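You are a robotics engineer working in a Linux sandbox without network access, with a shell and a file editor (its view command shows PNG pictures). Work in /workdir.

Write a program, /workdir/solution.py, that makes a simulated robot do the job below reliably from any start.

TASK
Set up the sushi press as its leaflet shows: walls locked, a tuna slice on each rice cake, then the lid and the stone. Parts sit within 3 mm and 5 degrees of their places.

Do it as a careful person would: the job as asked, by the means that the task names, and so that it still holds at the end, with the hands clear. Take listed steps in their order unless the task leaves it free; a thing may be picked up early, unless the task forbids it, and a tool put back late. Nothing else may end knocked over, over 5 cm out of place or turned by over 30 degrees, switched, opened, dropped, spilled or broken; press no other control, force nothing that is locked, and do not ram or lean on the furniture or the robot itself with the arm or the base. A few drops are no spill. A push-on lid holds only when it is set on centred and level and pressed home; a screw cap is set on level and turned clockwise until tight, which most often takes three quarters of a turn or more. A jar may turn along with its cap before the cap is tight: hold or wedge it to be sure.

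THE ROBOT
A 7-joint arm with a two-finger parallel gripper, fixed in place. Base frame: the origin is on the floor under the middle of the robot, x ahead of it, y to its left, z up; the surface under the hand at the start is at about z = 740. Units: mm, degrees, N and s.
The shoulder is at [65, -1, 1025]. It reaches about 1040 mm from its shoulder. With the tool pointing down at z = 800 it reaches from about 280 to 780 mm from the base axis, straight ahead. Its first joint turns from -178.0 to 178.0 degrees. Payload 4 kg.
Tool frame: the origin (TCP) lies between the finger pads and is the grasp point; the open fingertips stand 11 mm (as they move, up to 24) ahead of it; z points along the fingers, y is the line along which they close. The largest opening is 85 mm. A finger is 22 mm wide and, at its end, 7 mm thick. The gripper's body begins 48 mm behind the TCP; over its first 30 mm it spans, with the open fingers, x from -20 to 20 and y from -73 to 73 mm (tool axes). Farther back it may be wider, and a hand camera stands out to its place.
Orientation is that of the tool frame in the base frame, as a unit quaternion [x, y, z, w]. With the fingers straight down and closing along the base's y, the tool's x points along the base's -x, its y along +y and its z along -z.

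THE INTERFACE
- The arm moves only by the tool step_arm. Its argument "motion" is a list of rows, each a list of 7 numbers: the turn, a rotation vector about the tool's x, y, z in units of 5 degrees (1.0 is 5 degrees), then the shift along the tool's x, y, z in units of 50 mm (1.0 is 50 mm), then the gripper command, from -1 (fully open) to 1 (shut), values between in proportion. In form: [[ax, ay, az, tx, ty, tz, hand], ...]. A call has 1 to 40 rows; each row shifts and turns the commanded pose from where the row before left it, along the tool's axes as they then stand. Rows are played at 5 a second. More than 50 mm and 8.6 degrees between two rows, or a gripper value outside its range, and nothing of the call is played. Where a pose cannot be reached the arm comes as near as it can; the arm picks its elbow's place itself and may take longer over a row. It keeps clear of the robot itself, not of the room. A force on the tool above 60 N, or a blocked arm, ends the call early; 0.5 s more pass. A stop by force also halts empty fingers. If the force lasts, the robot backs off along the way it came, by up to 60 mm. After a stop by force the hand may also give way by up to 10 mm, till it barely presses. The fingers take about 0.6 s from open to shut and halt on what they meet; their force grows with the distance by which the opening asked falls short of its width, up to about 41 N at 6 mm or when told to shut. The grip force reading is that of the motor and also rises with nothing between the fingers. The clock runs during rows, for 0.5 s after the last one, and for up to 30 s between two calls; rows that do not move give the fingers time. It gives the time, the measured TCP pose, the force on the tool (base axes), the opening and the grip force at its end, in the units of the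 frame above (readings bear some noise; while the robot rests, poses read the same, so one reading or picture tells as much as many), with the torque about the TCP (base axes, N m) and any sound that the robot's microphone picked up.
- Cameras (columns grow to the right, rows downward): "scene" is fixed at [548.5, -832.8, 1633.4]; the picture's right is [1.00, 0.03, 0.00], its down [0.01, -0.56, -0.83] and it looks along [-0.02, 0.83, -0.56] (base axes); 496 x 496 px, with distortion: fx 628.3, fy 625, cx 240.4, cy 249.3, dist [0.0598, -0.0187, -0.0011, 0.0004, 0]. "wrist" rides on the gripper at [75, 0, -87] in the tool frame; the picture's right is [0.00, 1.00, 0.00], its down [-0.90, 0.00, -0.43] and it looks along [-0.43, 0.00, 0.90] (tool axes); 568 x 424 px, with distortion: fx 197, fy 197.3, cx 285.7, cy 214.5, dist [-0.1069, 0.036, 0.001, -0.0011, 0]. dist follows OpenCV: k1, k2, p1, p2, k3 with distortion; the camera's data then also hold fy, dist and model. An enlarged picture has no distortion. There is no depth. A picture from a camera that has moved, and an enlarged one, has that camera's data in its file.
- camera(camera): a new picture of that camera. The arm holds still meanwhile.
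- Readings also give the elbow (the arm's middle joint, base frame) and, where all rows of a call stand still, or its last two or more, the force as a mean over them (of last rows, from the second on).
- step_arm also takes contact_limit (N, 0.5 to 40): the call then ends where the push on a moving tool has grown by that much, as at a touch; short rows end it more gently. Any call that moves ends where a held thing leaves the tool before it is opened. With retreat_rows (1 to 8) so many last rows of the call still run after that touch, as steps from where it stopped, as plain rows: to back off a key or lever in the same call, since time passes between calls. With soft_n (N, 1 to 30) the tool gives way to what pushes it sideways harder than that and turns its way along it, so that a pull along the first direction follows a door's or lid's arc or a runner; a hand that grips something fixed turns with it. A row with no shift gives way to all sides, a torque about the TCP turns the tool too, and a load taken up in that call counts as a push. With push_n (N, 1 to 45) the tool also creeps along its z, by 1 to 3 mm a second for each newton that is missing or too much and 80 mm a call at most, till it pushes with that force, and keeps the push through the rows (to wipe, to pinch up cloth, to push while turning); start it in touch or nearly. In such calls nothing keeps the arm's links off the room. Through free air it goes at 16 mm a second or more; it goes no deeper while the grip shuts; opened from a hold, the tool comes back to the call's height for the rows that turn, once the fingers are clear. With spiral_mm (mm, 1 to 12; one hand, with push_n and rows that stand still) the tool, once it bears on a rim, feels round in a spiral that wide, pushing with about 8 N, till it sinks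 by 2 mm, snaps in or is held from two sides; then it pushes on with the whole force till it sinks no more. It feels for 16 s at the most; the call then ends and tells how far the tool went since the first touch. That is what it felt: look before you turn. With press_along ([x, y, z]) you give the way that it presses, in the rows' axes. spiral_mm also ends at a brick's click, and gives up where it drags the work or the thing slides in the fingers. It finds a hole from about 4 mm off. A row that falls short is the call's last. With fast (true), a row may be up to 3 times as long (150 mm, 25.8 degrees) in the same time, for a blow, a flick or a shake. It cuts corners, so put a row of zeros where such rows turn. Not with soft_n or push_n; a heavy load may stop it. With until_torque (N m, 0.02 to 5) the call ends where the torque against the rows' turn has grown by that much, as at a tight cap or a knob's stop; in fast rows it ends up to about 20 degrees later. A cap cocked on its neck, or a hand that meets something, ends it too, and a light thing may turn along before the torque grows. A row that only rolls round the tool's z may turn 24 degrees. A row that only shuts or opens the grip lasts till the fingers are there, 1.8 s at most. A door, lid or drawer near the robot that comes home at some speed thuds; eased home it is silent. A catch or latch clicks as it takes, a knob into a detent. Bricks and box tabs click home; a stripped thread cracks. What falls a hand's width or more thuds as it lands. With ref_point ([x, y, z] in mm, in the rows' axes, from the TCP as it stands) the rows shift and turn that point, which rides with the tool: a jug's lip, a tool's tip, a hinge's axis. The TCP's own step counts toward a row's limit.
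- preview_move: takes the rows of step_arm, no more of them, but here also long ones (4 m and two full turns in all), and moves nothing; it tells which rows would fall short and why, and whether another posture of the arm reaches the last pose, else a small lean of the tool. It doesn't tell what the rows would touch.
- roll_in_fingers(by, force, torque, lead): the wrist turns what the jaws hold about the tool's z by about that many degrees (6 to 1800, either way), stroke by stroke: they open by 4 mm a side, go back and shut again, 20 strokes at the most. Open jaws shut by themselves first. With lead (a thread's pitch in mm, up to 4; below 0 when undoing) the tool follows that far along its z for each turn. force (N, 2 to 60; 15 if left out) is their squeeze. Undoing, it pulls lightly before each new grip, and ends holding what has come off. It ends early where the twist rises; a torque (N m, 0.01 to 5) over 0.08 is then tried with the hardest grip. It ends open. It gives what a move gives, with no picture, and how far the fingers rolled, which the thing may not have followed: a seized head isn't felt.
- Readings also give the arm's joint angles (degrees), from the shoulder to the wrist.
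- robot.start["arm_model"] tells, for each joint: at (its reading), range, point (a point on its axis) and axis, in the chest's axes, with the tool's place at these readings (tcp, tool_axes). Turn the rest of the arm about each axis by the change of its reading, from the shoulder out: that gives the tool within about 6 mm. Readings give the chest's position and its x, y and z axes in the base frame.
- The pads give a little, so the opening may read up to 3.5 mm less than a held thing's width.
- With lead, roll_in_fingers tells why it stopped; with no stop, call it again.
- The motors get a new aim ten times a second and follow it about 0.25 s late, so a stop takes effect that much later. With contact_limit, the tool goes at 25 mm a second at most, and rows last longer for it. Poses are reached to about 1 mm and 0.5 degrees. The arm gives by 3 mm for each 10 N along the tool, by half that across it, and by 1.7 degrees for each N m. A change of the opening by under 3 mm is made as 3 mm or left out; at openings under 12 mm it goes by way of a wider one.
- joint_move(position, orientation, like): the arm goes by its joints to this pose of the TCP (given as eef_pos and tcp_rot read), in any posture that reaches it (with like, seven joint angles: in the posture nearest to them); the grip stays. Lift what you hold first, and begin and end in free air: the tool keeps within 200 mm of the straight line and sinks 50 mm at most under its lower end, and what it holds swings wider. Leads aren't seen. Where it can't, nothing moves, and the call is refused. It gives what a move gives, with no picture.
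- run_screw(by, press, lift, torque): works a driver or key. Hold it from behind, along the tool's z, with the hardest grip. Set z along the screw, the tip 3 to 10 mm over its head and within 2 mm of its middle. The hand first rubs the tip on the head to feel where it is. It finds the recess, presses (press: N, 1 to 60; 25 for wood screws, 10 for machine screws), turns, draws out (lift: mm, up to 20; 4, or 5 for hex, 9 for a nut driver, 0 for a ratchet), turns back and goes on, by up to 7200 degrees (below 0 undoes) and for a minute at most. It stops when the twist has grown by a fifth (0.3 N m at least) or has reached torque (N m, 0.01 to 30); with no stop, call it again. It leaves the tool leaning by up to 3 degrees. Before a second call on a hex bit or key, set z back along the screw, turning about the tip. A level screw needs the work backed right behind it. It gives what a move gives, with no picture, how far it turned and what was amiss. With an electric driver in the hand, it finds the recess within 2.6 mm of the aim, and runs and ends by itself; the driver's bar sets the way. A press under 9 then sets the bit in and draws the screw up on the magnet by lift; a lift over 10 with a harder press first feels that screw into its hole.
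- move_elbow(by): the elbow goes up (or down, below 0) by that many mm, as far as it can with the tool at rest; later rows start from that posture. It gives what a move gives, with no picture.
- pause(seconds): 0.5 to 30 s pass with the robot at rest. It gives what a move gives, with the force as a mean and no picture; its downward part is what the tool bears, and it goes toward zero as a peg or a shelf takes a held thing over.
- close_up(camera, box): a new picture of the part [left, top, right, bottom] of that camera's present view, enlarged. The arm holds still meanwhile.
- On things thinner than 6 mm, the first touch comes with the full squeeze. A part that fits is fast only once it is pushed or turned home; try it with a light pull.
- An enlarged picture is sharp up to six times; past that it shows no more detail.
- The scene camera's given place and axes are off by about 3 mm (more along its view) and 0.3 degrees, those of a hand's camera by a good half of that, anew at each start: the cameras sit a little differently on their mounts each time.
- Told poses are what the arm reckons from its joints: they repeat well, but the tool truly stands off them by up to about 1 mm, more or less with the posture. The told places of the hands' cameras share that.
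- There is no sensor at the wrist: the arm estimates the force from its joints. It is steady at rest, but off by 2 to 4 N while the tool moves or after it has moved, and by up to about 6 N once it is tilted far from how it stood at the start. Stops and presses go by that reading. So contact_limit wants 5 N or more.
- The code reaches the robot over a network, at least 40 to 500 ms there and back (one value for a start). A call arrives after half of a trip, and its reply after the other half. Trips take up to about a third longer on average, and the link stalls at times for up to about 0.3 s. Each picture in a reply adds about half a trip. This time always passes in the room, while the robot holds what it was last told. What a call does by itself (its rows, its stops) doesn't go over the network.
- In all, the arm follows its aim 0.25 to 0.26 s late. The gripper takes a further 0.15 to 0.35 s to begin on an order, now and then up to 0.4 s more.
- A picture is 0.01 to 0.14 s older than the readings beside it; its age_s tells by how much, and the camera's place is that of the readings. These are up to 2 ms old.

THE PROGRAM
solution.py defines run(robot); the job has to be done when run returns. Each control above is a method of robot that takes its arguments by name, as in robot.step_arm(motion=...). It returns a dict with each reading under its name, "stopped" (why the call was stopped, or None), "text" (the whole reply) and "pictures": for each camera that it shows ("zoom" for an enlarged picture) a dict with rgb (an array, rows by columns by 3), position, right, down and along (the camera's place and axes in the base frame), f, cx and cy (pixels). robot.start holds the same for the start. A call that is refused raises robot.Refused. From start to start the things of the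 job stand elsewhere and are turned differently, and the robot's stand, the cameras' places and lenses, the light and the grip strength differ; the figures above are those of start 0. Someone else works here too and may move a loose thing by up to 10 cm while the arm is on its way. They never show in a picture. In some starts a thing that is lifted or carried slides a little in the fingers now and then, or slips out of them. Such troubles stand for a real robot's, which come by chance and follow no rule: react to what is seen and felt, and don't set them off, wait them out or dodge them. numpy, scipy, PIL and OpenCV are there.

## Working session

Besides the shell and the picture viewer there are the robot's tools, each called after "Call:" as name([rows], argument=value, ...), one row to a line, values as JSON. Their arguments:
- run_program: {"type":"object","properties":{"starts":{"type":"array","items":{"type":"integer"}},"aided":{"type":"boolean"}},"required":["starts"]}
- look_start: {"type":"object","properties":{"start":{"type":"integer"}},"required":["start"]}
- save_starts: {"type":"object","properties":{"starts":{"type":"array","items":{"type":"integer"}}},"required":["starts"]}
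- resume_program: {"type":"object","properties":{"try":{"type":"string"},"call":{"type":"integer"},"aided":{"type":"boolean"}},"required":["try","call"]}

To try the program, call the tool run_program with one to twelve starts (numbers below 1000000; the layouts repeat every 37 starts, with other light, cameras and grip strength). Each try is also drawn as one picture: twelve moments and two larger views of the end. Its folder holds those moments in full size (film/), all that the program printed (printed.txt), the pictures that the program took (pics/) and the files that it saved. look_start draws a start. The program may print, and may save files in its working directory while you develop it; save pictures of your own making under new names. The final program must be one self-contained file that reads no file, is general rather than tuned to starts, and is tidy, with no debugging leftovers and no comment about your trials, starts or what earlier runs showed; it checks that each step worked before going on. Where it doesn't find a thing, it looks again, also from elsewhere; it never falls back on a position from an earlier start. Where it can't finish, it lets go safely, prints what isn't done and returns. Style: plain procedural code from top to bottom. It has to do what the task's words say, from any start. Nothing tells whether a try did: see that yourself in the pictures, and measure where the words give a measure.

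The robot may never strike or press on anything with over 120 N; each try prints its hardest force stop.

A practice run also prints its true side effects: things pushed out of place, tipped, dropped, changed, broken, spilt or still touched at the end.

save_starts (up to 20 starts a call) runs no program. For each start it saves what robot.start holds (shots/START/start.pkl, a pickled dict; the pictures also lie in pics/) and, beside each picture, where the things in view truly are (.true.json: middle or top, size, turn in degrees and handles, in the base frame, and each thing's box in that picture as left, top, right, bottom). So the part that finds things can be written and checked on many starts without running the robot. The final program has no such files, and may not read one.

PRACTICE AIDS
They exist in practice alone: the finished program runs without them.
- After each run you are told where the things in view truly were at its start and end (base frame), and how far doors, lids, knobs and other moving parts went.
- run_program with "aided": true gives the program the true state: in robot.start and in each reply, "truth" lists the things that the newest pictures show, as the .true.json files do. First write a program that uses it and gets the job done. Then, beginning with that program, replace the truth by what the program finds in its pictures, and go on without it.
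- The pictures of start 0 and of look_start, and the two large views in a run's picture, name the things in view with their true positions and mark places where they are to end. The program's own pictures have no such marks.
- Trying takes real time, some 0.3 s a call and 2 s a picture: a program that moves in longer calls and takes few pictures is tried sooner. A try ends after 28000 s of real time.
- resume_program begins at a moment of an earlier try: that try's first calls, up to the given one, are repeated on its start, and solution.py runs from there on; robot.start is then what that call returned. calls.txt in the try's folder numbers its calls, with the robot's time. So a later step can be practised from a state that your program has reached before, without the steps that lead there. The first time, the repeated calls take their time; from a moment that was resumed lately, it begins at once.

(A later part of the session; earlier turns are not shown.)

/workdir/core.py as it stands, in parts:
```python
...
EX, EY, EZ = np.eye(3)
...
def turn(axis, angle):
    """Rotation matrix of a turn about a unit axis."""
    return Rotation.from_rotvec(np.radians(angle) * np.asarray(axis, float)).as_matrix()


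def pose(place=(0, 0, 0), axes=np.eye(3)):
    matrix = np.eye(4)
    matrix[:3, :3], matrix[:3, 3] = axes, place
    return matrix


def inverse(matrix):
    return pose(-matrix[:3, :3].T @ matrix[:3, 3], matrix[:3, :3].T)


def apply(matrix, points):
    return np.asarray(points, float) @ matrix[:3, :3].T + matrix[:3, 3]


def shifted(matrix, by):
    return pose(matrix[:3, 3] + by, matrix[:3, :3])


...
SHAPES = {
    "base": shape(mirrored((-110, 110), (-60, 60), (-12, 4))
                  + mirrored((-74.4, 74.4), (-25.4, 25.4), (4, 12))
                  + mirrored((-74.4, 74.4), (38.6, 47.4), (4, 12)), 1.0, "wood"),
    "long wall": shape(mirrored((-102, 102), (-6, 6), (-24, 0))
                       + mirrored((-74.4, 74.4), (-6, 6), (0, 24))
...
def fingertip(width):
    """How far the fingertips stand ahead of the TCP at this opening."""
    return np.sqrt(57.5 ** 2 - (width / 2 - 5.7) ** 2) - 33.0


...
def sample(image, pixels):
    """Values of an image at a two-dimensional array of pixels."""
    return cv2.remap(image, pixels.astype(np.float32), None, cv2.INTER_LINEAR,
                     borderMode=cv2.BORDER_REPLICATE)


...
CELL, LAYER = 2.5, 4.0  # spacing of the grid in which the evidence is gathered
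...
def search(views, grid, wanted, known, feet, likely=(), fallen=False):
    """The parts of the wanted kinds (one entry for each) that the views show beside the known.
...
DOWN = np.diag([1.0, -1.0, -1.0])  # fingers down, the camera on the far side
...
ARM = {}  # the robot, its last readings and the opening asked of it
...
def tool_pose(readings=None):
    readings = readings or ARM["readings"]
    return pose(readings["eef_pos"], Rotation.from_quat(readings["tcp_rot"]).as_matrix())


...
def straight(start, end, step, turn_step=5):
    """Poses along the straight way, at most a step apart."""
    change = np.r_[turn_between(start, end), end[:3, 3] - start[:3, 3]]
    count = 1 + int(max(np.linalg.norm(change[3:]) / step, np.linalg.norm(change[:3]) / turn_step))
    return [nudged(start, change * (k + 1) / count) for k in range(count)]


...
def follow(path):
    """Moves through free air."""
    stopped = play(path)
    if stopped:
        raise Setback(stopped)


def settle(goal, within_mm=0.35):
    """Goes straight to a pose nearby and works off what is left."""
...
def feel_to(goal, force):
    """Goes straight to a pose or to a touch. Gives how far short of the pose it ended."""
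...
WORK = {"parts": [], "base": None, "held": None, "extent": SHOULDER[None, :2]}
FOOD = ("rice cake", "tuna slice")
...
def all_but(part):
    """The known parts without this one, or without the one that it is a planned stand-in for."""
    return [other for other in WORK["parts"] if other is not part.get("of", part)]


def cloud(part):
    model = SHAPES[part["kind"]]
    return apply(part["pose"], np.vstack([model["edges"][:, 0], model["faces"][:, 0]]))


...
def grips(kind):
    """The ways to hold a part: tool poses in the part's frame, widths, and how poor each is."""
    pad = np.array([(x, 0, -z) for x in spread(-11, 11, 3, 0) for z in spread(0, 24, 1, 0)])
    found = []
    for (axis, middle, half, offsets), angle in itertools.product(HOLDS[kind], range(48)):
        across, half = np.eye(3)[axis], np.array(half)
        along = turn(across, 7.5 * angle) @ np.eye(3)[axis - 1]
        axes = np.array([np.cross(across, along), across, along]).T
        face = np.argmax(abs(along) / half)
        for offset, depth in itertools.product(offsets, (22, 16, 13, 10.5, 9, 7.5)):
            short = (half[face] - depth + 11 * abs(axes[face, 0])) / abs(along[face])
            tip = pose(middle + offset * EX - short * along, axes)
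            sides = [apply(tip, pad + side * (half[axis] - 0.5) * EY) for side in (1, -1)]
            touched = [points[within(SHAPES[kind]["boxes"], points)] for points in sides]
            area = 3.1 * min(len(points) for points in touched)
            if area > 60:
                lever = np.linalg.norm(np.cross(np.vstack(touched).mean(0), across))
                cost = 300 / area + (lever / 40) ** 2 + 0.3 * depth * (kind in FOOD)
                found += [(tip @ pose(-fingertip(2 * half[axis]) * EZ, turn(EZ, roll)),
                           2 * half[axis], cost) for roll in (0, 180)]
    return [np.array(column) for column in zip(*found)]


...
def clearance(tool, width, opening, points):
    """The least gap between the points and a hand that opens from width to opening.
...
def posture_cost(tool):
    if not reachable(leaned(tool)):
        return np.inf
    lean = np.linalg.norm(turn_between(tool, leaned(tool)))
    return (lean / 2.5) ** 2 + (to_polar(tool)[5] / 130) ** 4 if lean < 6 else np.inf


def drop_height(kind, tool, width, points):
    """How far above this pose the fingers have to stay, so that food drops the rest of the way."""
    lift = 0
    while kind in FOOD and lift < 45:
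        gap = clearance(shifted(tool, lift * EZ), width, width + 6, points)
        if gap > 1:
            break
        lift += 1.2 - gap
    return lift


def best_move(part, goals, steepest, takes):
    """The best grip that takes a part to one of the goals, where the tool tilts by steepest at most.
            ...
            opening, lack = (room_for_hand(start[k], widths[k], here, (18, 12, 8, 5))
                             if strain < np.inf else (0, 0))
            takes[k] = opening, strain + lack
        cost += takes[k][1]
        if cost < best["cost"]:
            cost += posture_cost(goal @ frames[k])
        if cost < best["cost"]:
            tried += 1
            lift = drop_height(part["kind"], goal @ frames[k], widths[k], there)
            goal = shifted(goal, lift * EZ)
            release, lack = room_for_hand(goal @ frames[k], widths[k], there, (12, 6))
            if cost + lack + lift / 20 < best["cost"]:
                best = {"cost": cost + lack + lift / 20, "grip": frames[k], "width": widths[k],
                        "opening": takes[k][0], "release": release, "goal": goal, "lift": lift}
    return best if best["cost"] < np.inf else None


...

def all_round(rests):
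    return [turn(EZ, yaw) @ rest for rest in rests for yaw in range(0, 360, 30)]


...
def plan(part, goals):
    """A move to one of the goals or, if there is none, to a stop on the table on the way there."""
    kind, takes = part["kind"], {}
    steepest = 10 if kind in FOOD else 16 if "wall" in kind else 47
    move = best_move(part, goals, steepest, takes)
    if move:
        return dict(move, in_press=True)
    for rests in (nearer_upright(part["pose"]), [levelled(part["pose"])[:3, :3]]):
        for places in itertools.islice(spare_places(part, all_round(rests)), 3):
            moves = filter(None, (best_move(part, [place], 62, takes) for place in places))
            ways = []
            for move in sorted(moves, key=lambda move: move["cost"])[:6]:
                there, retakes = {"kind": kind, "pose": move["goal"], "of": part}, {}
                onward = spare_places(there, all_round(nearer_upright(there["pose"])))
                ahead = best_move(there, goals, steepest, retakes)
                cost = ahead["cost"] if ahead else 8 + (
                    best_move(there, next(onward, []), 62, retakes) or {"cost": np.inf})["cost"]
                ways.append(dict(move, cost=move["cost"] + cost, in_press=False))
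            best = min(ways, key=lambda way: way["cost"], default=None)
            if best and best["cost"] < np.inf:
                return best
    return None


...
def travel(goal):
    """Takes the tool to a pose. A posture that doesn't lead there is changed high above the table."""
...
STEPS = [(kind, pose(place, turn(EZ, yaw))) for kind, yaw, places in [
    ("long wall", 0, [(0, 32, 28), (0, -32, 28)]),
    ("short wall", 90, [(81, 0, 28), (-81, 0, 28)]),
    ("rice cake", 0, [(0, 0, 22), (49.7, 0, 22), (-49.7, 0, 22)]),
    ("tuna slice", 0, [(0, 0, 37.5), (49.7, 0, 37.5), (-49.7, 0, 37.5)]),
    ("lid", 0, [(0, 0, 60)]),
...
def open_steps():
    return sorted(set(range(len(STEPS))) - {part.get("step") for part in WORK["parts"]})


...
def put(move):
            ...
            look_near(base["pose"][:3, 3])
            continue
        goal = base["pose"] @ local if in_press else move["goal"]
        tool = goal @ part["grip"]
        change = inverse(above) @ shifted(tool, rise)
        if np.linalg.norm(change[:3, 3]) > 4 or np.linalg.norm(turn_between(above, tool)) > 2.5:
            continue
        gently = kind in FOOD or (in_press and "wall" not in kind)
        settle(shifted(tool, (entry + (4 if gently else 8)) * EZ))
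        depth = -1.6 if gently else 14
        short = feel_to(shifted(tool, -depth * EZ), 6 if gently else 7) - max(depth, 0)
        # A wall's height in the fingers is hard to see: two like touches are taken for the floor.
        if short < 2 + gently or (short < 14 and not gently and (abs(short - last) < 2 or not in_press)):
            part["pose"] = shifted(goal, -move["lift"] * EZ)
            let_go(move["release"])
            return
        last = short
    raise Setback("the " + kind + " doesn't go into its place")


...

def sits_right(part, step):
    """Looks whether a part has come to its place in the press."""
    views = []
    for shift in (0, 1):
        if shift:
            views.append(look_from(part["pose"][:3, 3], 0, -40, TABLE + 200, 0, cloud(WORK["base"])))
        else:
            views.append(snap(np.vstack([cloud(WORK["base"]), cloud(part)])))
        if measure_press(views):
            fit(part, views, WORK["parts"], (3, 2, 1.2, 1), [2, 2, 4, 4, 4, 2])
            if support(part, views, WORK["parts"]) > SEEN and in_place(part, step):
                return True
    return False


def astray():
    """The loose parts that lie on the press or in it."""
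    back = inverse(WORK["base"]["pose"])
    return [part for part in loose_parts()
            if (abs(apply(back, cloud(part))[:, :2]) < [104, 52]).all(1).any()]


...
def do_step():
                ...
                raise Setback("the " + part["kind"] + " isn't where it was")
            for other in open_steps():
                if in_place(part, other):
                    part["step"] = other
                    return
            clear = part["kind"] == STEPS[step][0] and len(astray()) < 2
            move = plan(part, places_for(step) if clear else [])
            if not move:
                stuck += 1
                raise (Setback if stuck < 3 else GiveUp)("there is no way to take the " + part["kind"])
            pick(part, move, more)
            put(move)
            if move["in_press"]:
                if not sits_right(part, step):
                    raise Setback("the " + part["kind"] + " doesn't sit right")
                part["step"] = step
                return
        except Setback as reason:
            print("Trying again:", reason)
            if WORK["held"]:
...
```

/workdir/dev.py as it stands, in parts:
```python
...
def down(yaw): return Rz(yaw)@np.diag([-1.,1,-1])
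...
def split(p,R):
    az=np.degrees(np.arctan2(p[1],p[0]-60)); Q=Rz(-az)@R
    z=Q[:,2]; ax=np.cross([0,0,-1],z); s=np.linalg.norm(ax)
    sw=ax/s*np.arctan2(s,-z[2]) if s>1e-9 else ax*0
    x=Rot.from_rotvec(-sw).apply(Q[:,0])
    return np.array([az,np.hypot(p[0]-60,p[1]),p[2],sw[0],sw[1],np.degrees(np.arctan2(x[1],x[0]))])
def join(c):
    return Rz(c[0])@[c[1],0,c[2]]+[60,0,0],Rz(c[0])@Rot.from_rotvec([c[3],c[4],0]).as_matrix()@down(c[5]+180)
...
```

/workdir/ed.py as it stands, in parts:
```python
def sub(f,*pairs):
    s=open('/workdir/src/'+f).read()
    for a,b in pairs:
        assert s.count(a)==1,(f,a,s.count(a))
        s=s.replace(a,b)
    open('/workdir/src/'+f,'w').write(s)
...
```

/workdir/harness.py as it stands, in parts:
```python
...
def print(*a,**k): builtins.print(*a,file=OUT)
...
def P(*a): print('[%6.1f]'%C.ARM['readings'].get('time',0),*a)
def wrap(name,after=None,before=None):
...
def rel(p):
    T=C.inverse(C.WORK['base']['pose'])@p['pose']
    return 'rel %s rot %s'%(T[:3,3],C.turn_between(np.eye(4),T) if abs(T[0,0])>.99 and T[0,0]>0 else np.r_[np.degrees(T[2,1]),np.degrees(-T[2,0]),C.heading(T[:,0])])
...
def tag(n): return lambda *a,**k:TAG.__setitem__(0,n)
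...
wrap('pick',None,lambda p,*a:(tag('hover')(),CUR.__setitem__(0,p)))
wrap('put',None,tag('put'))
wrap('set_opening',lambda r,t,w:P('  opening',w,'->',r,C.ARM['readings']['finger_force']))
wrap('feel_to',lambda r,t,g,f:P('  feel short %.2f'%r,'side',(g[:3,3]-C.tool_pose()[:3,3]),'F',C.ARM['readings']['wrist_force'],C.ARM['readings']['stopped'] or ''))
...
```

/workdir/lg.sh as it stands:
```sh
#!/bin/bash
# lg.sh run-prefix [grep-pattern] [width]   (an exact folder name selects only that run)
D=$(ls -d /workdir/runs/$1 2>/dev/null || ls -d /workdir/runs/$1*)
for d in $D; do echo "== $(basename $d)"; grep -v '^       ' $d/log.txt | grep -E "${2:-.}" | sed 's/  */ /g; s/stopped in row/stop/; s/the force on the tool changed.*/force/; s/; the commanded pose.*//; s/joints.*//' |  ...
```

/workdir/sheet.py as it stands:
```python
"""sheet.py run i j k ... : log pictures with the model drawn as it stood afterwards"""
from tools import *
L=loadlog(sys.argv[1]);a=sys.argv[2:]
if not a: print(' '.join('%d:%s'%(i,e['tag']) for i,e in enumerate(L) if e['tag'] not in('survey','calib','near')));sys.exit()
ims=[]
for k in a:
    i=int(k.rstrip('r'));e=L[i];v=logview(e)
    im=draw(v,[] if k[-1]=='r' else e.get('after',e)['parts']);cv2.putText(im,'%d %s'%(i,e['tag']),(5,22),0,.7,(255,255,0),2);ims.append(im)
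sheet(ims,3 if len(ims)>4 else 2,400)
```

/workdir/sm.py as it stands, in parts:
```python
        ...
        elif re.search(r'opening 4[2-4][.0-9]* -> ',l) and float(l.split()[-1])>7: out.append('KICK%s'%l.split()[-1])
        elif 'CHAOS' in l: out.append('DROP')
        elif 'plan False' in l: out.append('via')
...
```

View /tmp/a.png

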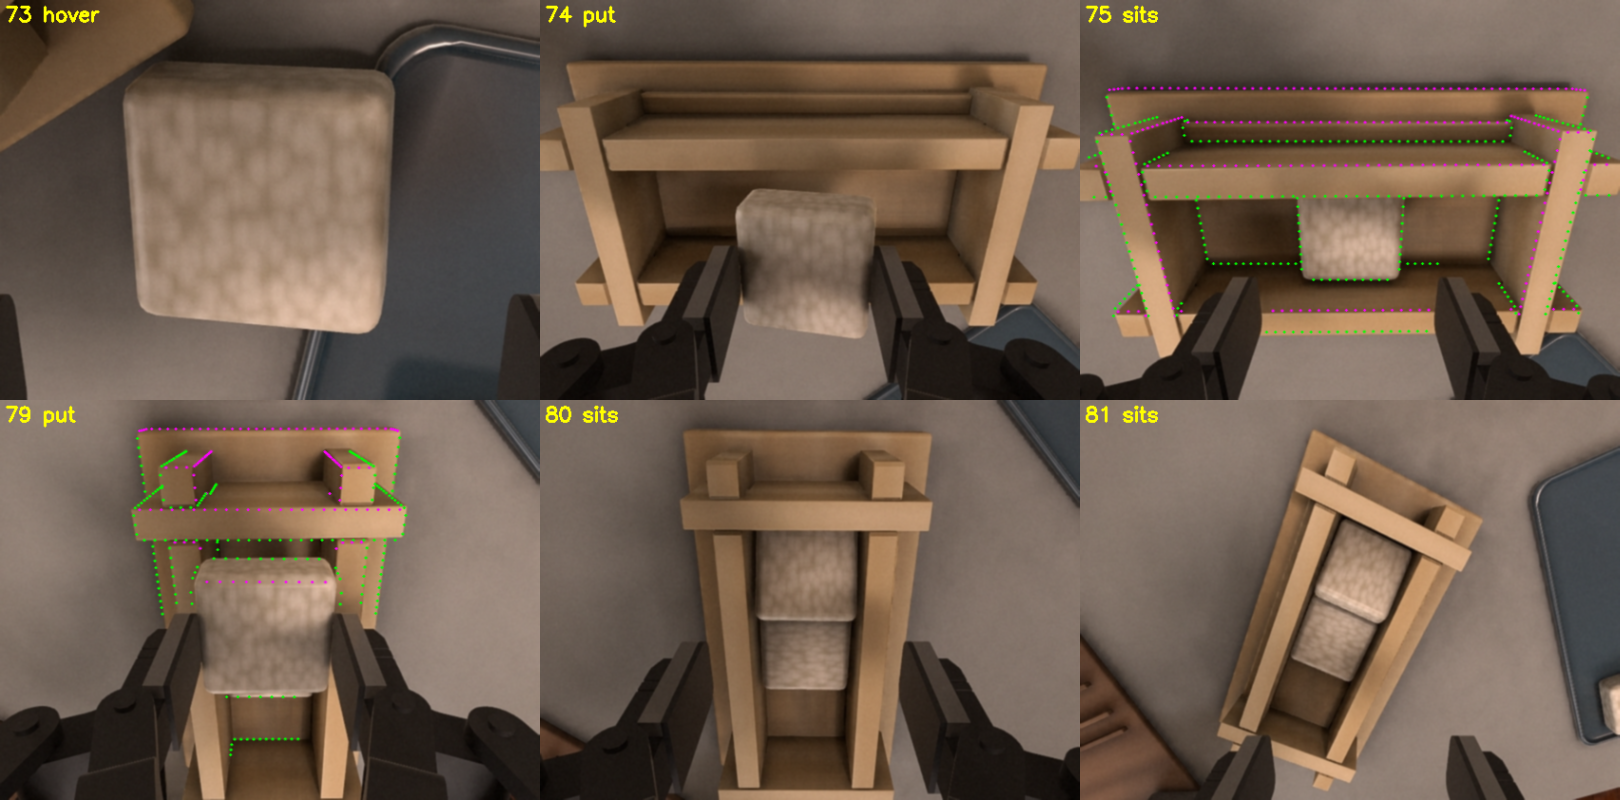

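```bash
cd /workdir && for s in 19 25; do N=400 ./lg.sh 026_start$s . 150 | grep -B7 -A9 "Trying" | grep -v "press True"; done | cut -c1-160
```

```text
[ 251.8] plan True cpu 1.3 cost 7.4 width 47 open 65 release 59 lift 28.7 grip [-0. 0. 24.18] from [ 0. 633. 779. 0. -0. -42.] to [ 16. 606. 827. 0. -
[ 260.5] feel short 1.13 side [ 0.08 0.5 -1.13] F [1.8, -1.1, 1.2] 
[ 260.5] hover [692.78 5. 754.69] yaw 138.14 tilt 0.00 s0.91 TRUE-fit [ 0.2 0. -0.7] yaw -42 tilt 0 
[ 261.7] opening 48.6 -> 49.1 1.4
[ 262.9] opening 44.4 -> 44.5 1.2
[ 266.3] GRIP rice 44.4 44.5 1.0
[ 272.7] in hand False s0.19 TRUE-fit [-47. -14.9 -54.2] yaw -163 tilt 0 slid(tool) [0. 0. 0.] [0. 0. 0.] w 43.9 f 0.1 
Trying again: the rice cake doesn't show in the fingers
[ 272.7] in hand False s0.16 TRUE-fit [-47. -14.9 -54.2] yaw -163 tilt 0 slid(tool) [0. 0. 0.] [0. 0. 0.] w 43.9 f 0.1 
[ 278.2] feel short -0.10 side [-0.45 0.43 0.11] F [2.6, -2.0, 1.9] 
[ 279.4] opening 57.9 -> 58.0 0.1
[ 289.6] look_near [534.96 -10.7 750.9 ] cpu 2
[ 289.6] missing []
[ 295.9] inspect rice cake True [735.11 34.98 755.18] yaw 139.67 tilt 0.00 s0.84
[ 295.9] plan True cpu 1.2 cost 7.4 width 47 open 65 release 59 lift 28.7 grip [-0. 0. 24.18] from [ 3. 676. 779. 0. -0. -43.] to [ 16. 607. 827. 0. 0
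[ 306.3] feel short -0.26 side [ 0.62 -0.12 0.25] F [-0.6, -0.7, 2.1] 
[ 306.3] hover [734.82 35.68 755.17] yaw 139.76 tilt 0.00 s0.91 TRUE-fit [ 0.2 0.3 -1.2] yaw -40 tilt 0 
[ 307.6] opening 48.2 -> 48.1 0.0
[ 308.9] opening 44.0 -> 44.5 0.9
[ 312.3] GRIP rice 44.0 44.5 1.3
[ 317.2] STOP stop 14: the held thing left the tool
Trying again: stop 14: the held thing left the tool
[ 317.2] in hand False s0.27 TRUE-fit [ 0.5 0.9 -40.1] yaw 15 tilt 47 slid(tool) [0. 0. 0.] [0. 0. 0.] w 43.9 f 0.0 
[ 318.9] opening 57.9 -> 58.0 0.1
[ 328.1] look_near [644.5 164.15 828.07] cpu 4
[ 328.1] missing []
[ 335.6] inspect rice cake True [644.08 164.8 788.9 ] yaw -164.96 tilt 47.78 s0.84
[ 335.6] plan False cpu 4.1 cost 39.6 width 47 open 52 release 59 lift 31.6 grip [-29.87 0. 22.92] from [ 16. 610. 826. -0. 5. -1.] to [ -4. 491. 805.
[ 344.4] feel short -0.16 side [ 0.21 -1.04 0.17] F [1.4, -2.4, 1.4] 
[ 344.4] hover [644.02 164.6 788.94] yaw -164.98 tilt 47.77 s0.86 TRUE-fit [ 1. 0.4 -0.9] yaw 15 tilt 47 
[ 223.5] plan True cpu 0.1 cost 6.0 width 47 open 65 release 59 lift 0.0 grip [ 0. 0. 24.18] from [ 8. 670. 779. 0. -0. 47.] to [ 21. 522. 798. 0. 0. 
[ 229.5] feel short -0.72 side [0.11 0.74 0.72] F [-0.5, 0.3, -0.4] 
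[ 229.5] hover [723.11 96.24 754.75] yaw 145.48 tilt 0.00 s0.90 TRUE-fit [ 0.9 -0.2 -0.7] yaw -34 tilt 0 
[ 230.8] opening 48.6 -> 48.3 0.2
[ 232.2] opening 44.4 -> 44.8 1.5
[ 235.6] GRIP rice 44.4 44.8 1.3
[ 241.7] in hand False s0.01 TRUE-fit [177.1 -90.4 -74.1] yaw -34 tilt 0 slid(tool) [0. 0. 0.] [0. 0. 0.] w 44.5 f 0.1 
Trying again: the rice cake doesn't show in the fingers
[ 241.7] in hand False s0.00 TRUE-fit [177.1 -90.4 -74.1] yaw -34 tilt 0 slid(tool) [0. 0. 0.] [0. 0. 0.] w 44.5 f 0.1 
[ 247.2] feel short -0.25 side [ 0.85 -0.13 0.25] F [0.3, -0.4, 0.3] 
[ 248.4] opening 58.5 -> 58.4 0.0
[ 258.8] look_near [574.63 6.83 750.74] cpu 3
[ 258.8] missing []
[ 266.1] inspect rice cake True [723.5 95.64 754.77] yaw 55.55 tilt 0.00 s0.93
[ 266.1] plan True cpu 0.0 cost 6.0 width 47 open 65 release 59 lift 0.0 grip [ 0. 0. 24.18] from [ 8. 670. 779. -0. -0. -43.] to [ 21. 522. 798. -0. 
[ 274.4] feel short 0.47 side [ 0.5 0.18 -0.48] F [0.5, -0.2, -0.6] 
--
[ 396.4] inspect tuna slice True [829.68 110.12 750.78] yaw 145.49 tilt 0.00 s0.97
[ 396.4] plan True cpu 0.2 cost 10.5 width 46 open 64 release 58 lift 17.5 grip [ 2.78 0. 21.08] from [ 8. 775. 772. -5. -6. -43.] to [ 24. 559. 828. 
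[ 407.3] feel short -0.82 side [0.65 0.29 0.86] F [1.3, 0.1, -1.0] 
[ 407.3] hover [829.93 110.72 750.78] yaw 145.46 tilt 0.00 s0.94 TRUE-fit [ 1.1 0.3 -1.8] yaw -34 tilt 0 
[ 408.6] opening 44.55 -> 45.1 2.6
[ 412.0] GRIP tuna 44.5 45.1 3.0
[ 415.6] STOP stop 6: the held thing left the tool
Trying again: stop 6: the held thing left the tool
[ 415.6] in hand False s0.00 TRUE-fit [ 20.9 -13.6 -81. ] yaw -45 tilt 0 slid(tool) [0. 0. 0.] [0. 0. 0.] w 44.5 f 0.1 
[ 417.2] opening 58.5 -> 58.4 0.1
[ 426.7] look_near [809.08 127.57 830.04] cpu 1
[ 426.7] missing []
[ 431.5] inspect tuna slice True [829.31 113.67 750.78] yaw 44.88 tilt 0.00 s0.96
[ 431.5] plan True cpu 0.2 cost 9.6 width 46 open 64 release 58 lift 17.5 grip [-2.78 0. 21.08] from [ 8. 775. 772. 4. -6. 37.] to [ 24. 559. 828. 4. 
[ 438.2] feel short 0.65 side [ 0.27 -0.03 -0.63] F [0.8, -0.1, 1.0] 
[ 438.2] hover [829.83 114.33 750.78] yaw 44.86 tilt 0.00 s0.94 TRUE-fit [ 0.2 -0.3 -1.8] yaw -45 tilt 0 
[ 440.4] opening 44.15 -> 44.5 0.0
```

```bash
cd /workdir; python3 - <<'E'
import glob,re,numpy as np
for d in sorted(glob.glob('runs/0[12]*')):
    try: rows=open(d+'/log.txt').read().splitlines()
    except: continue
    out=[];kind='';n=0
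    for l in rows:
        m=re.search(r'inspect (\w+)',l)
        if m: kind=m[1]
        if 'hover' in l: n+=1
        m=re.search(r'in hand True.*slid\(tool\) \[(.*?)\] \[(.*?)\]',l)
        if m:
            v=np.array(m[1].split(),float);r=np.array(m[2].split(),float)
            if np.linalg.norm(v)>2.5 or np.linalg.norm(r)>3: out.append('%s%s%s'%(kind,v.round().astype(int).tolist(),r.round().astype(int).tolist()))
        if 'Trying' in l and ('left the' in l or "show in" in l): out.append(kind+':LOST')
    if n: print(d[5:],n,' '.join(out).replace(', ',','))
E
```

```text
015_start1 9 rice:LOST rice:LOST rice:LOST
018_start0 8 short:LOST short:LOST short[1,0,6][0,0,0] short[0,0,5][0,0,0] short[0,0,6][0,0,0] short[0,0,6][0,-1,0]
018_start1 12 
022_start0 15 short[0,0,5][0,4,0] rice:LOST
022_start22 16 rice:LOST rice:LOST rice[-1,0,1][0,-8,0] rice[-1,0,3][0,0,0] lid[-1,0,7][0,-1,0]
024_start2 12 rice[0,0,4][0,0,0] tuna:LOST
024_start23 3 
024_start31 15 rice:LOST rice[1,0,12][0,0,0] rice:LOST tuna:LOST
024_start7 14 rice[-1,0,3][0,0,0]
026_start11 12 
026_start19 15 rice:LOST rice:LOST
026_start23 11 long[0,0,8][0,0,0] short[0,0,8][0,0,0] short[0,0,8][0,0,0] rice:LOST
026_start25 14 long[0,0,5][0,0,0] short[0,0,5][0,0,0] rice:LOST tuna:LOST
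026_start34 15 long:LOST
026_start9 14 rice[-1,0,3][0,0,0]
```

```bash
cd /workdir && N=30 ./lg.sh 026_start23 . 170 | sed -n 17,30p; N=400 ./lg.sh 026_start34 . 170 | grep -B12 -A22 "isn't where" | grep -v "press True" | cut -c1-170
```

```text
[ 106.3] inspect long wall True [527.78 582.26 746.77] yaw 134.16 tilt 90.00 s0.85
[ 106.3] plan False cpu 0.8 cost 47.0 width 48 open 53 release 60 lift 0.0 grip [29.8 21.13 0. ] from [ 53. 751. 768. 30. -5. -99.] to [ 15. 510. 812. -42. -42. -45.]
[ 117.6] feel short 0.50 side [-0.02 -0.01 -0.56] F [0.4, 0.5, 0.8] 
[ 117.6] hover [528.31 582.62 746.98] yaw 134.13 tilt 89.99 s0.96 TRUE-fit [-0.3 -0.6 -1. ] yaw -46 tilt 90 
[ 119.3] opening 0 -> 48.4 20.6
[ 126.9] in hand True s0.82 TRUE-fit [ 1.1 -0.5 -0.3] yaw -160 tilt 89 slid(tool) [-0.45 -0.01 -0.58] [0.09 1.73 0.16] w 48.4 f 21.7 
[ 131.5] feel short 13.93 side [ -0.68 -0.02 -13.92] F [-2.7, -1.5, -1.5] stop 4: force
[ 132.7] opening 60 -> 59.9 0.1
[ 146.5] inspect long wall True [569.77 123.25 842.89] yaw -176.46 tilt 90.02 s0.97
[ 146.5] plan False cpu 0.1 cost 13.6 width 12 open 30 release 24 lift 0.0 grip [-13.42 0. 25.64] from [ 15. 543. 856. -25. 28. 42.] to [ 14. 512. 790. -13. -51. -14.]
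[ 156.5] feel short 0.38 side [ 0.17 0.01 -0.53] F [-0.7, 1.2, 1.1] 
[ 156.5] hover [570.12 123.66 842.86] yaw 170.91 tilt 90.03 s0.93 TRUE-fit [-0.1 -0.7 -0.9] yaw -33 tilt 90 
[ 157.7] opening 0 -> 0.0 16.9
Trying again: the fingers didn't close on the long wall
[ 125.8] plan True cpu 0.0 cost 2.6 width 12 open 30 release 24 lift 0.0 grip [-0. 0. 26.5] from [ 53. 583. 799. 0. 0. 80.] to [ 24. 474. 807. 0. 0. -73.]
[ 136.8] feel short -0.24 side [0.33 0.36 0.25] F [-1.9, -1.2, -2.2] 
[ 136.8] hover [408.22 467.76 772.55] yaw 133.21 tilt 0.02 s0.96 TRUE-fit [ 0.8 0.2 -0.5] yaw -47 tilt 0 
[ 138.1] opening 0 -> 12.0 27.7
[ 148.6] in hand True s0.88 TRUE-fit [ 0.5 -0.2 0. ] yaw 131 tilt 0 slid(tool) [-0.38 -0.03 0.17] [-0.02 -0.48 0.02] w 12.0 f 27.6 
[ 154.4] feel short 14.30 side [ -0.23 0.11 -14.3 ] F [1.3, 0.7, -1.1] stop 6: force
[ 155.7] opening 24 -> 24.1 0.1
[ 157.2] SITS 0 long wall True rel [-0.1 31.65 28.1 ] rot [ -0.08 0.25 179.89] s0.95 TRUE-fit [ 0.5 -0.1 -0.1] yaw 131 tilt 0
[ 165.1] inspect long wall True [392.42 623.42 746.57] yaw 148.06 tilt 90.00 s0.83
[ 165.1] plan False cpu 1.6 cost 32.9 width 48 open 66 release 60 lift 0.0 grip [27.22 19.26 0. ] from [ 64. 709. 766. 37. -4. -96.] to [ 4. 507. 815. -29. -44. -34.]
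Trying again: the long wall isn't where it was
[ 184.2] look_near [392.42 623.23 746.57] cpu 3
[ 184.2] missing []
[ 190.8] inspect long wall True [458.63 609.69 746.69] yaw 148.11 tilt 90.00 s0.85
[ 190.8] plan False cpu 1.5 cost 35.7 width 48 open 66 release 60 lift 0.0 grip [-47.22 19.26 0. ] from [ 53. 731. 766. -37. -3. 95.] to [ 2. 506. 795. 25. -46. 28.]
[ 201.8] feel short -1.01 side [-0.92 0.4 0.51] F [-0.2, 0.7, 0.9] 
[ 201.8] hover [458.12 610.22 746.49] yaw 148.02 tilt 90.00 s0.95 TRUE-fit [ 0.9 -0.2 -0.5] yaw -32 tilt 90 
[ 203.9] opening 0 -> 48.4 27.5
[ 213.5] in hand True s0.71 TRUE-fit [-1.2 -0.3 0. ] yaw 9 tilt 90 slid(tool) [ 0.99 -0.13 1.47] [ 0.04 -0.52 0.02] w 48.4 f 27.7 
[ 219.3] feel short 14.54 side [ -1.03 -0.62 -14.56] F [1.9, -0.2, 0.1] stop 4: force
[ 220.7] opening 60 -> 59.9 0.2
[ 233.2] from [ 38. 22. 62. 73. 161. -96. -161.]
[ 248.7] BYJOINTS [ 7. 520. 1133. 0. -0. 0.] [ 6. 30. -2. 50. 1. 100. -0.] None
[ 250.2] inspect long wall True [582.56 22.47 843.32] yaw 0.60 tilt 90.02 s0.96
[ 250.2] plan False cpu 0.2 cost 13.7 width 12 open 30 release 24 lift 0.0 grip [13.42 0. 25.64] from [ 0. 537. 857. 31. 20. -57.] to [ 32. 655. 790. 25. -46. 28.]
[ 259.1] feel short -0.20 side [-0.24 -0.1 0.29] F [-1.8, -0.5, 0.2] 
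[ 259.1] hover [582.96 22.19 843.28] yaw -12.43 tilt 90.03 s0.94 TRUE-fit [ 0. 0.8 -1.3] yaw -147 tilt 90 
[ 260.4] opening 0 -> 12.0 27.8
[ 269.6] in hand True s0.93 TRUE-fit [ 2.6 2.8 -3.3] yaw 60 tilt 3 slid(tool) [1.11 0.01 0.39] [0. 1.1 0. ] w 12.0 f 27.8 
[ 274.9] feel short 17.57 side [ -0.05 -0.13 -17.59] F [1.8, -0.6, 2.2] stop 4: force
[ 276.2] opening 24 -> 24.1 0.0
[ 290.1] from [ 56. 38. 57. 75. 148. -82. -155.]
[ 302.0] BYJOINTS [ 39. 520. 999. 0. -0. -0.] [40. 31. 1. 73. -0. 76. 0.] None
```

```bash
cd /workdir && python3 - <<'E'
import glob,re,numpy as np,collections
D=collections.defaultdict(list)
for d in sorted(glob.glob('runs/02[2-6]*')):
    rows=open(d+'/log.txt').read().splitlines()
    for l in rows:
        m=re.search(r'inspect (\w+)',l)
        if m: kind=m[1]
        m=re.search(r'(hover|in hand True|SITS).*TRUE-fit \[(.*?)\]',l)
        if m: D[kind,m[1]].append(np.array(m[2].split(),float))
for k,v in sorted(D.items()):
    v=np.array(v);v=v[np.linalg.norm(v,axis=1)<8]
    print(k,len(v),'mean',v.mean(0).round(2),'sd',v.std(0).round(2),'max',abs(v).max(0))
E
```

```text
Traceback (most recent call last):
  File "<stdin>", line 4, in <module>
FileNotFoundError: [Errno 2] No such file or directory: 'runs/023_start1/log.txt'
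```

```bash
cd /workdir && python3 sheet.py 026_start23 30 32 33r 35r; grep -n "" runs/026_start23/calls.txt | awk -F'[ :]+' '{t=$0} /1(5[0-9]|4[6-9])\.[0-9]/ {print substr(t,1,150)}' | head -20; python3 - <<'E'
import glob,re,numpy as np,collections
D=collections.defaultdict(list)
for d in sorted(glob.glob('runs/02[246]*')):
    rows=open(d+'/log.txt').read().splitlines()
    for l in rows:
        m=re.search(r'inspect (\w+)',l)
        if m: kind=m[1]
        m=re.search(r'(hover|in hand True|SITS).*TRUE-fit \[(.*?)\]',l)
        if m: D[kind,m[1]].append(np.array(m[2].split(),float))
for k,v in sorted(D.items()):
    v=np.array(v);v=v[np.linalg.norm(v,axis=1)<8]
    print(k,len(v),'mean',v.mean(0).round(2),'sd',v.std(0).round(2),'max',abs(v).max(0))
E
```

```text
122:122 146.5 s step_arm
123:123 146.6 s close_up
124:124 147.2 s preview_move
125:125 149.6 s step_arm
126:126 149.7 s close_up
127:127 151.7 s step_arm
128:128 152.6 s step_arm
129:129 153.4 s step_arm
130:130 154.1 s step_arm
131:131 156.5 s step_arm
132:132 157.7 s step_arm
133:133 157.8 s preview_move
134:134 159.5 s step_arm
('lid', 'SITS') 10 mean [ 0.26  0.13 -0.17] sd [0.31 0.37 0.21] max [0.7 0.5 0.5]
('lid', 'hover') 10 mean [ 0.19  0.33 -1.65] sd [0.47 0.51 0.24] max [1.1 1.7 2. ]
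('lid', 'in hand True') 11 mean [ 0.47  0.43 -1.02] sd [0.41 0.44 0.47] max [1.1 1.  2. ]
('long', 'SITS') 23 mean [ 0.3  -0.15 -0.05] sd [0.49 0.52 0.16] max [1.5 1.4 0.4]
('long', 'hover') 34 mean [ 0.06  0.08 -0.97] sd [0.53 0.51 0.37] max [1.5 0.9 1.9]
('long', 'in hand True') 35 mean [ 0.31  0.17 -0.75] sd [0.7  0.61 0.94] max [2.6 2.8 3.5]
('rice', 'SITS') 31 mean [ 0.43  0.15 -0.21] sd [0.57 0.56 0.14] max [2.  1.5 0.5]
('rice', 'hover') 42 mean [ 0.36  0.16 -0.47] sd [0.61 0.71 0.9 ] max [2.1 3.2 4.1]
('rice', 'in hand True') 36 mean [ 0.32  0.18 -0.56] sd [0.59 0.67 1.22] max [1.4 1.7 3.7]
('short', 'SITS') 22 mean [ 0.35  0.07 -0.23] sd [0.53 0.41 0.11] max [1.4 0.7 0.4]
('short', 'hover') 28 mean [ 0.15  0.35 -1.02] sd [0.49 0.47 0.34] max [1.  1.3 1.6]
('short', 'in hand True') 38 mean [ 0.44  0.21 -0.89] sd [0.58 0.4  0.57] max [2.1 1.3 2.1]
('stone', 'SITS') 10 mean [0.63 0.24 0.09] sd [0.59 0.49 0.17] max [1.6 1.1 0.3]
('stone', 'hover') 10 mean [ 0.57  0.33 -0.59] sd [0.5  0.43 0.49] max [1.7 0.8 1.1]
('stone', 'in hand True') 10 mean [0.33 0.17 0.21] sd [0.73 0.59 0.48] max [1.3 1.  1.2]
('tuna', 'SITS') 29 mean [ 0.4   0.2  -0.64] sd [0.56 0.56 0.17] max [1.4 1.4 0.9]
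('tuna', 'hover') 32 mean [ 0.33  0.16 -1.47] sd [0.49 0.56 0.41] max [1.2 1.3 2.1]
('tuna', 'in hand True') 31 mean [ 0.19  0.14 -0.86] sd [0.54 0.49 0.44] max [1.4 1.4 2. ]
```

View /tmp/a.png

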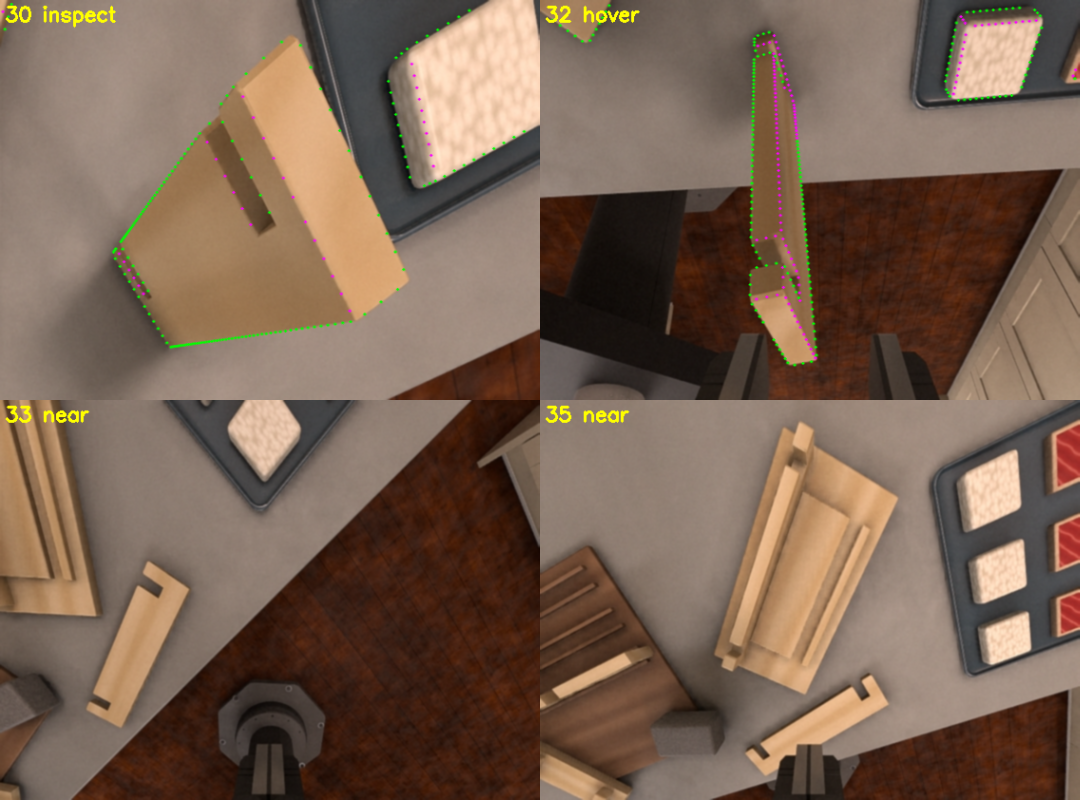

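```bash
cd /workdir && cat ed.py | head -20 && cp core.py backup_v3.py && python3 - <<'E'
from ed import *
sub('src/f_plan.py',
("cost = 300 / area + (lever / 40) ** 2 + 0.3 * depth * (kind in FOOD)",
 "cost = 300 / area + (lever / 40) ** 2 + 0.3 * max(depth - 13, 0) * (kind in FOOD)"),
('''def drop_height(kind, tool, width, points):
    """How far above this pose the fingers have to stay, so that food drops the rest of the way."""
    lift = 0
    while kind in FOOD and lift < 45:
        gap = clearance(shifted(tool, lift * EZ), width, width + 6, points)
''','''def needed_lift(tool, width, opening, points):
    """How far above this pose the hand has to stay to be clear of the points."""
    lift = 0
    while lift < 45:
        gap = clearance(shifted(tool, lift * EZ), width, opening, points)
'''),
('''            lift = drop_height(part["kind"], goal @ frames[k], widths[k], there)
''','''            lift = 0
            if part["kind"] in FOOD:  # where the fingers have no room, food drops the last bit
                lift = needed_lift(goal @ frames[k], widths[k], widths[k] + 6, there)
'''),
('''def all_round(rests):''','''def fall_risk(kind, place):
    """What it costs that a part on its end would not land on the bare table if it fell over."""
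    reach = 2 * SHAPES[kind]["half"][0] * (abs(place[2, 0]) > 0.7)
    line = place[:2, 3] + np.linspace(-reach, reach, 21)[:, None] * place[:2, 1]
    bare = sample(WORK["bare"].astype(np.float32), (line[None] - WORK["spots"][0, 0]) / CELL)
    return 15 * (1 - bare.mean())


def all_round(rests):'''),
('''            for move in sorted(moves, key=lambda move: move["cost"])[:6]:
''','''            moves = [dict(move, cost=move["cost"] + fall_risk(kind, move["goal"])) for move in moves]
            for move in sorted(moves, key=lambda move: move["cost"])[:6]:
'''),
('''            moves = filter(None, (best_move(part, [place], 62, takes) for place in places))
            ways = []
''','''            moves, ways = filter(None, (best_move(part, [place], 62, takes) for place in places)), []
'''))
sub('src/g_work.py',
('''(0, 0, 22), (49.7, 0, 22), (-49.7, 0, 22)''','''(0, 0, 22), (50.5, 0, 22), (-50.5, 0, 22)'''),
('''(0, 0, 37.5), (49.7, 0, 37.5), (-49.7, 0, 37.5)''','''(0, 0, 37.5), (50.3, 0, 37.5), (-50.3, 0, 37.5)'''),
('''        settle(shifted(tool, (entry + (4 if gently else 8)) * EZ))
        depth = -1.6 if gently else 14
        short = feel_to(shifted(tool, -depth * EZ), 6 if gently else 7) - max(depth, 0)
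''','''        # Food for an end of the press enters nearer to the middle and then goes up to the wall.
        inward = -0.05 * local[0, 3] * base["pose"][:3, 0] * (in_press and kind in FOOD)
        settle(shifted(tool, inward + (entry + (4 if gently else 8)) * EZ))
        depth = -1.6 if gently else 14
        short = feel_to(shifted(tool, inward - depth * EZ), 6 if gently else 7) - max(depth, 0)
'''),
('''            part["pose"] = shifted(goal, -move["lift"] * EZ)
''','''            if in_press and kind in FOOD:
                settle(shifted(tool, (tool_pose()[2, 3] - tool[2, 3]) * EZ), 0.5)
            part["pose"] = shifted(goal, -move["lift"] * EZ)
'''),
('''def sits_right(part, step):''','''def nudge(part):
    """Shoves food that lies in the press to the nearest free place with shut fingers, and pats it down."""
    frame, half = WORK["base"]["pose"], SHAPES[part["kind"]]["half"]
    points = apply(inverse(frame), cloud(part))
    x, _, z = min((STEPS[step][1][:3, 3] for step in open_steps() if STEPS[step][0] == part["kind"]),
                  key=lambda place: abs(place[0] - points[:, 0].mean()))
    way = np.sign(x - 0.9 * points[:, 0].mean())
    axes = min((turn(EZ, yaw) @ DOWN for yaw in (0, 180)),
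               key=lambda axes: posture_cost(frame @ pose((x, 0, 50), axes)))
    start, end, pat = (frame @ pose((along, 0, height + fingertip(0)), axes) for along, height in (
        (way * ((way * points[:, 0]).min() - 14), points[:, 2].min() + 3),
        (x - way * (half[0] + 10.5), points[:, 2].min() + 3), (x - 9 * way, z + half[2] + 0.5)))
    others = np.vstack([cloud(other) for other in all_but(part)])
    lift = max(needed_lift(tool, 0, 0, others) for tool in (start, end)) * EZ
    ARM["opening"] = 0.0
    for tool, rise, stroke in ((start, 45, [shifted(start, lift), shifted(end, lift)]), (pat, 45, [pat])):
        travel(shifted(tool, rise * EZ))
        settle(shifted(tool, rise * EZ))
        for goal in stroke:
            feel_to(goal, 5)
        follow(straight(tool_pose(), shifted(tool_pose(), rise * EZ - 2 * way * frame[:3, 0]), 12))


def sits_right(part, step):'''),
('''                stuck += 1
                raise (Setback if stuck < 3 else GiveUp)''','''                stuck += 1
                if part["kind"] in FOOD and any(part is other for other in astray()):
                    nudge(part)
                raise (Setback if stuck < 4 else GiveUp)'''))
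E
./build.sh
python3 - <<'E'
import sys;sys.path.insert(0,'/workdir')
from ed import *
sub('harness.py',("wrap('put',None,tag('put'))","wrap('put',None,tag('put'))\nwrap('nudge',None,lambda p:P('NUDGE',rel(p)))"))
sub('sm.py',("        elif 'CHAOS' in l","        elif 'NUDGE' in l: out.append('NUDGE')\n        elif 'CHAOS' in l"))
E
grep -n "stopped\b" runs/026_start23/calls.txt | head -3; awk '$2>421 && $2<424' runs/026_start23/calls.txt
```

```text
def sub(f,*pairs):
    s=open('/workdir/src/'+f).read()
    for a,b in pairs:
        assert s.count(a)==1,(f,a,s.count(a))
        s=s.replace(a,b)
    open('/workdir/src/'+f,'w').write(s)
def cut(f,a,b,new=''):
    s=open('/workdir/src/'+f).read();i=s.index(a);j=s.index(b,i) if b else len(s)
    open('/workdir/src/'+f,'w').write(s[:i]+new+s[j:]);return s[i:j]
372 421.7 s step_arm
373 421.8 s close_up
374 421.9 s preview_move
375 423.3 s step_arm
376 423.4 s close_up
377 423.6 s preview_moveTraceback (most recent call last):
  File "<stdin>", line 2, in <module>
  File "/workdir/ed.py", line 2, in sub
    s=open('/workdir/src/'+f).read()
      ~~~~^^^^^^^^^^^^^^^^^^^
FileNotFoundError: [Errno 2] No such file or directory: '/workdir/src/src/f_plan.py'
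Traceback (most recent call last):
  File "<stdin>", line 3, in <module>
  File "/workdir/ed.py", line 2, in sub
    s=open('/workdir/src/'+f).read()
      ~~~~^^^^^^^^^^^^^^^^^^^
FileNotFoundError: [Errno 2] No such file or directory: '/workdir/src/harness.py'
```

```bash
cd /workdir && sed -i "s#'/workdir/src/'+f#P(f)#g" ed.py && cat >> ed.py <<'E'
import os
def P(f): return '/workdir/src/'+f if os.path.exists('/workdir/src/'+f) else '/workdir/'+f
E
ls -t /tmp/bash_jobs.$UID | head -3; ls /tmp/bash_jobs.$UID/$(ls -t /tmp/bash_jobs.$UID | sed -n 2p)
```

```text
adcfead79fc1
adcfead79fc1
```

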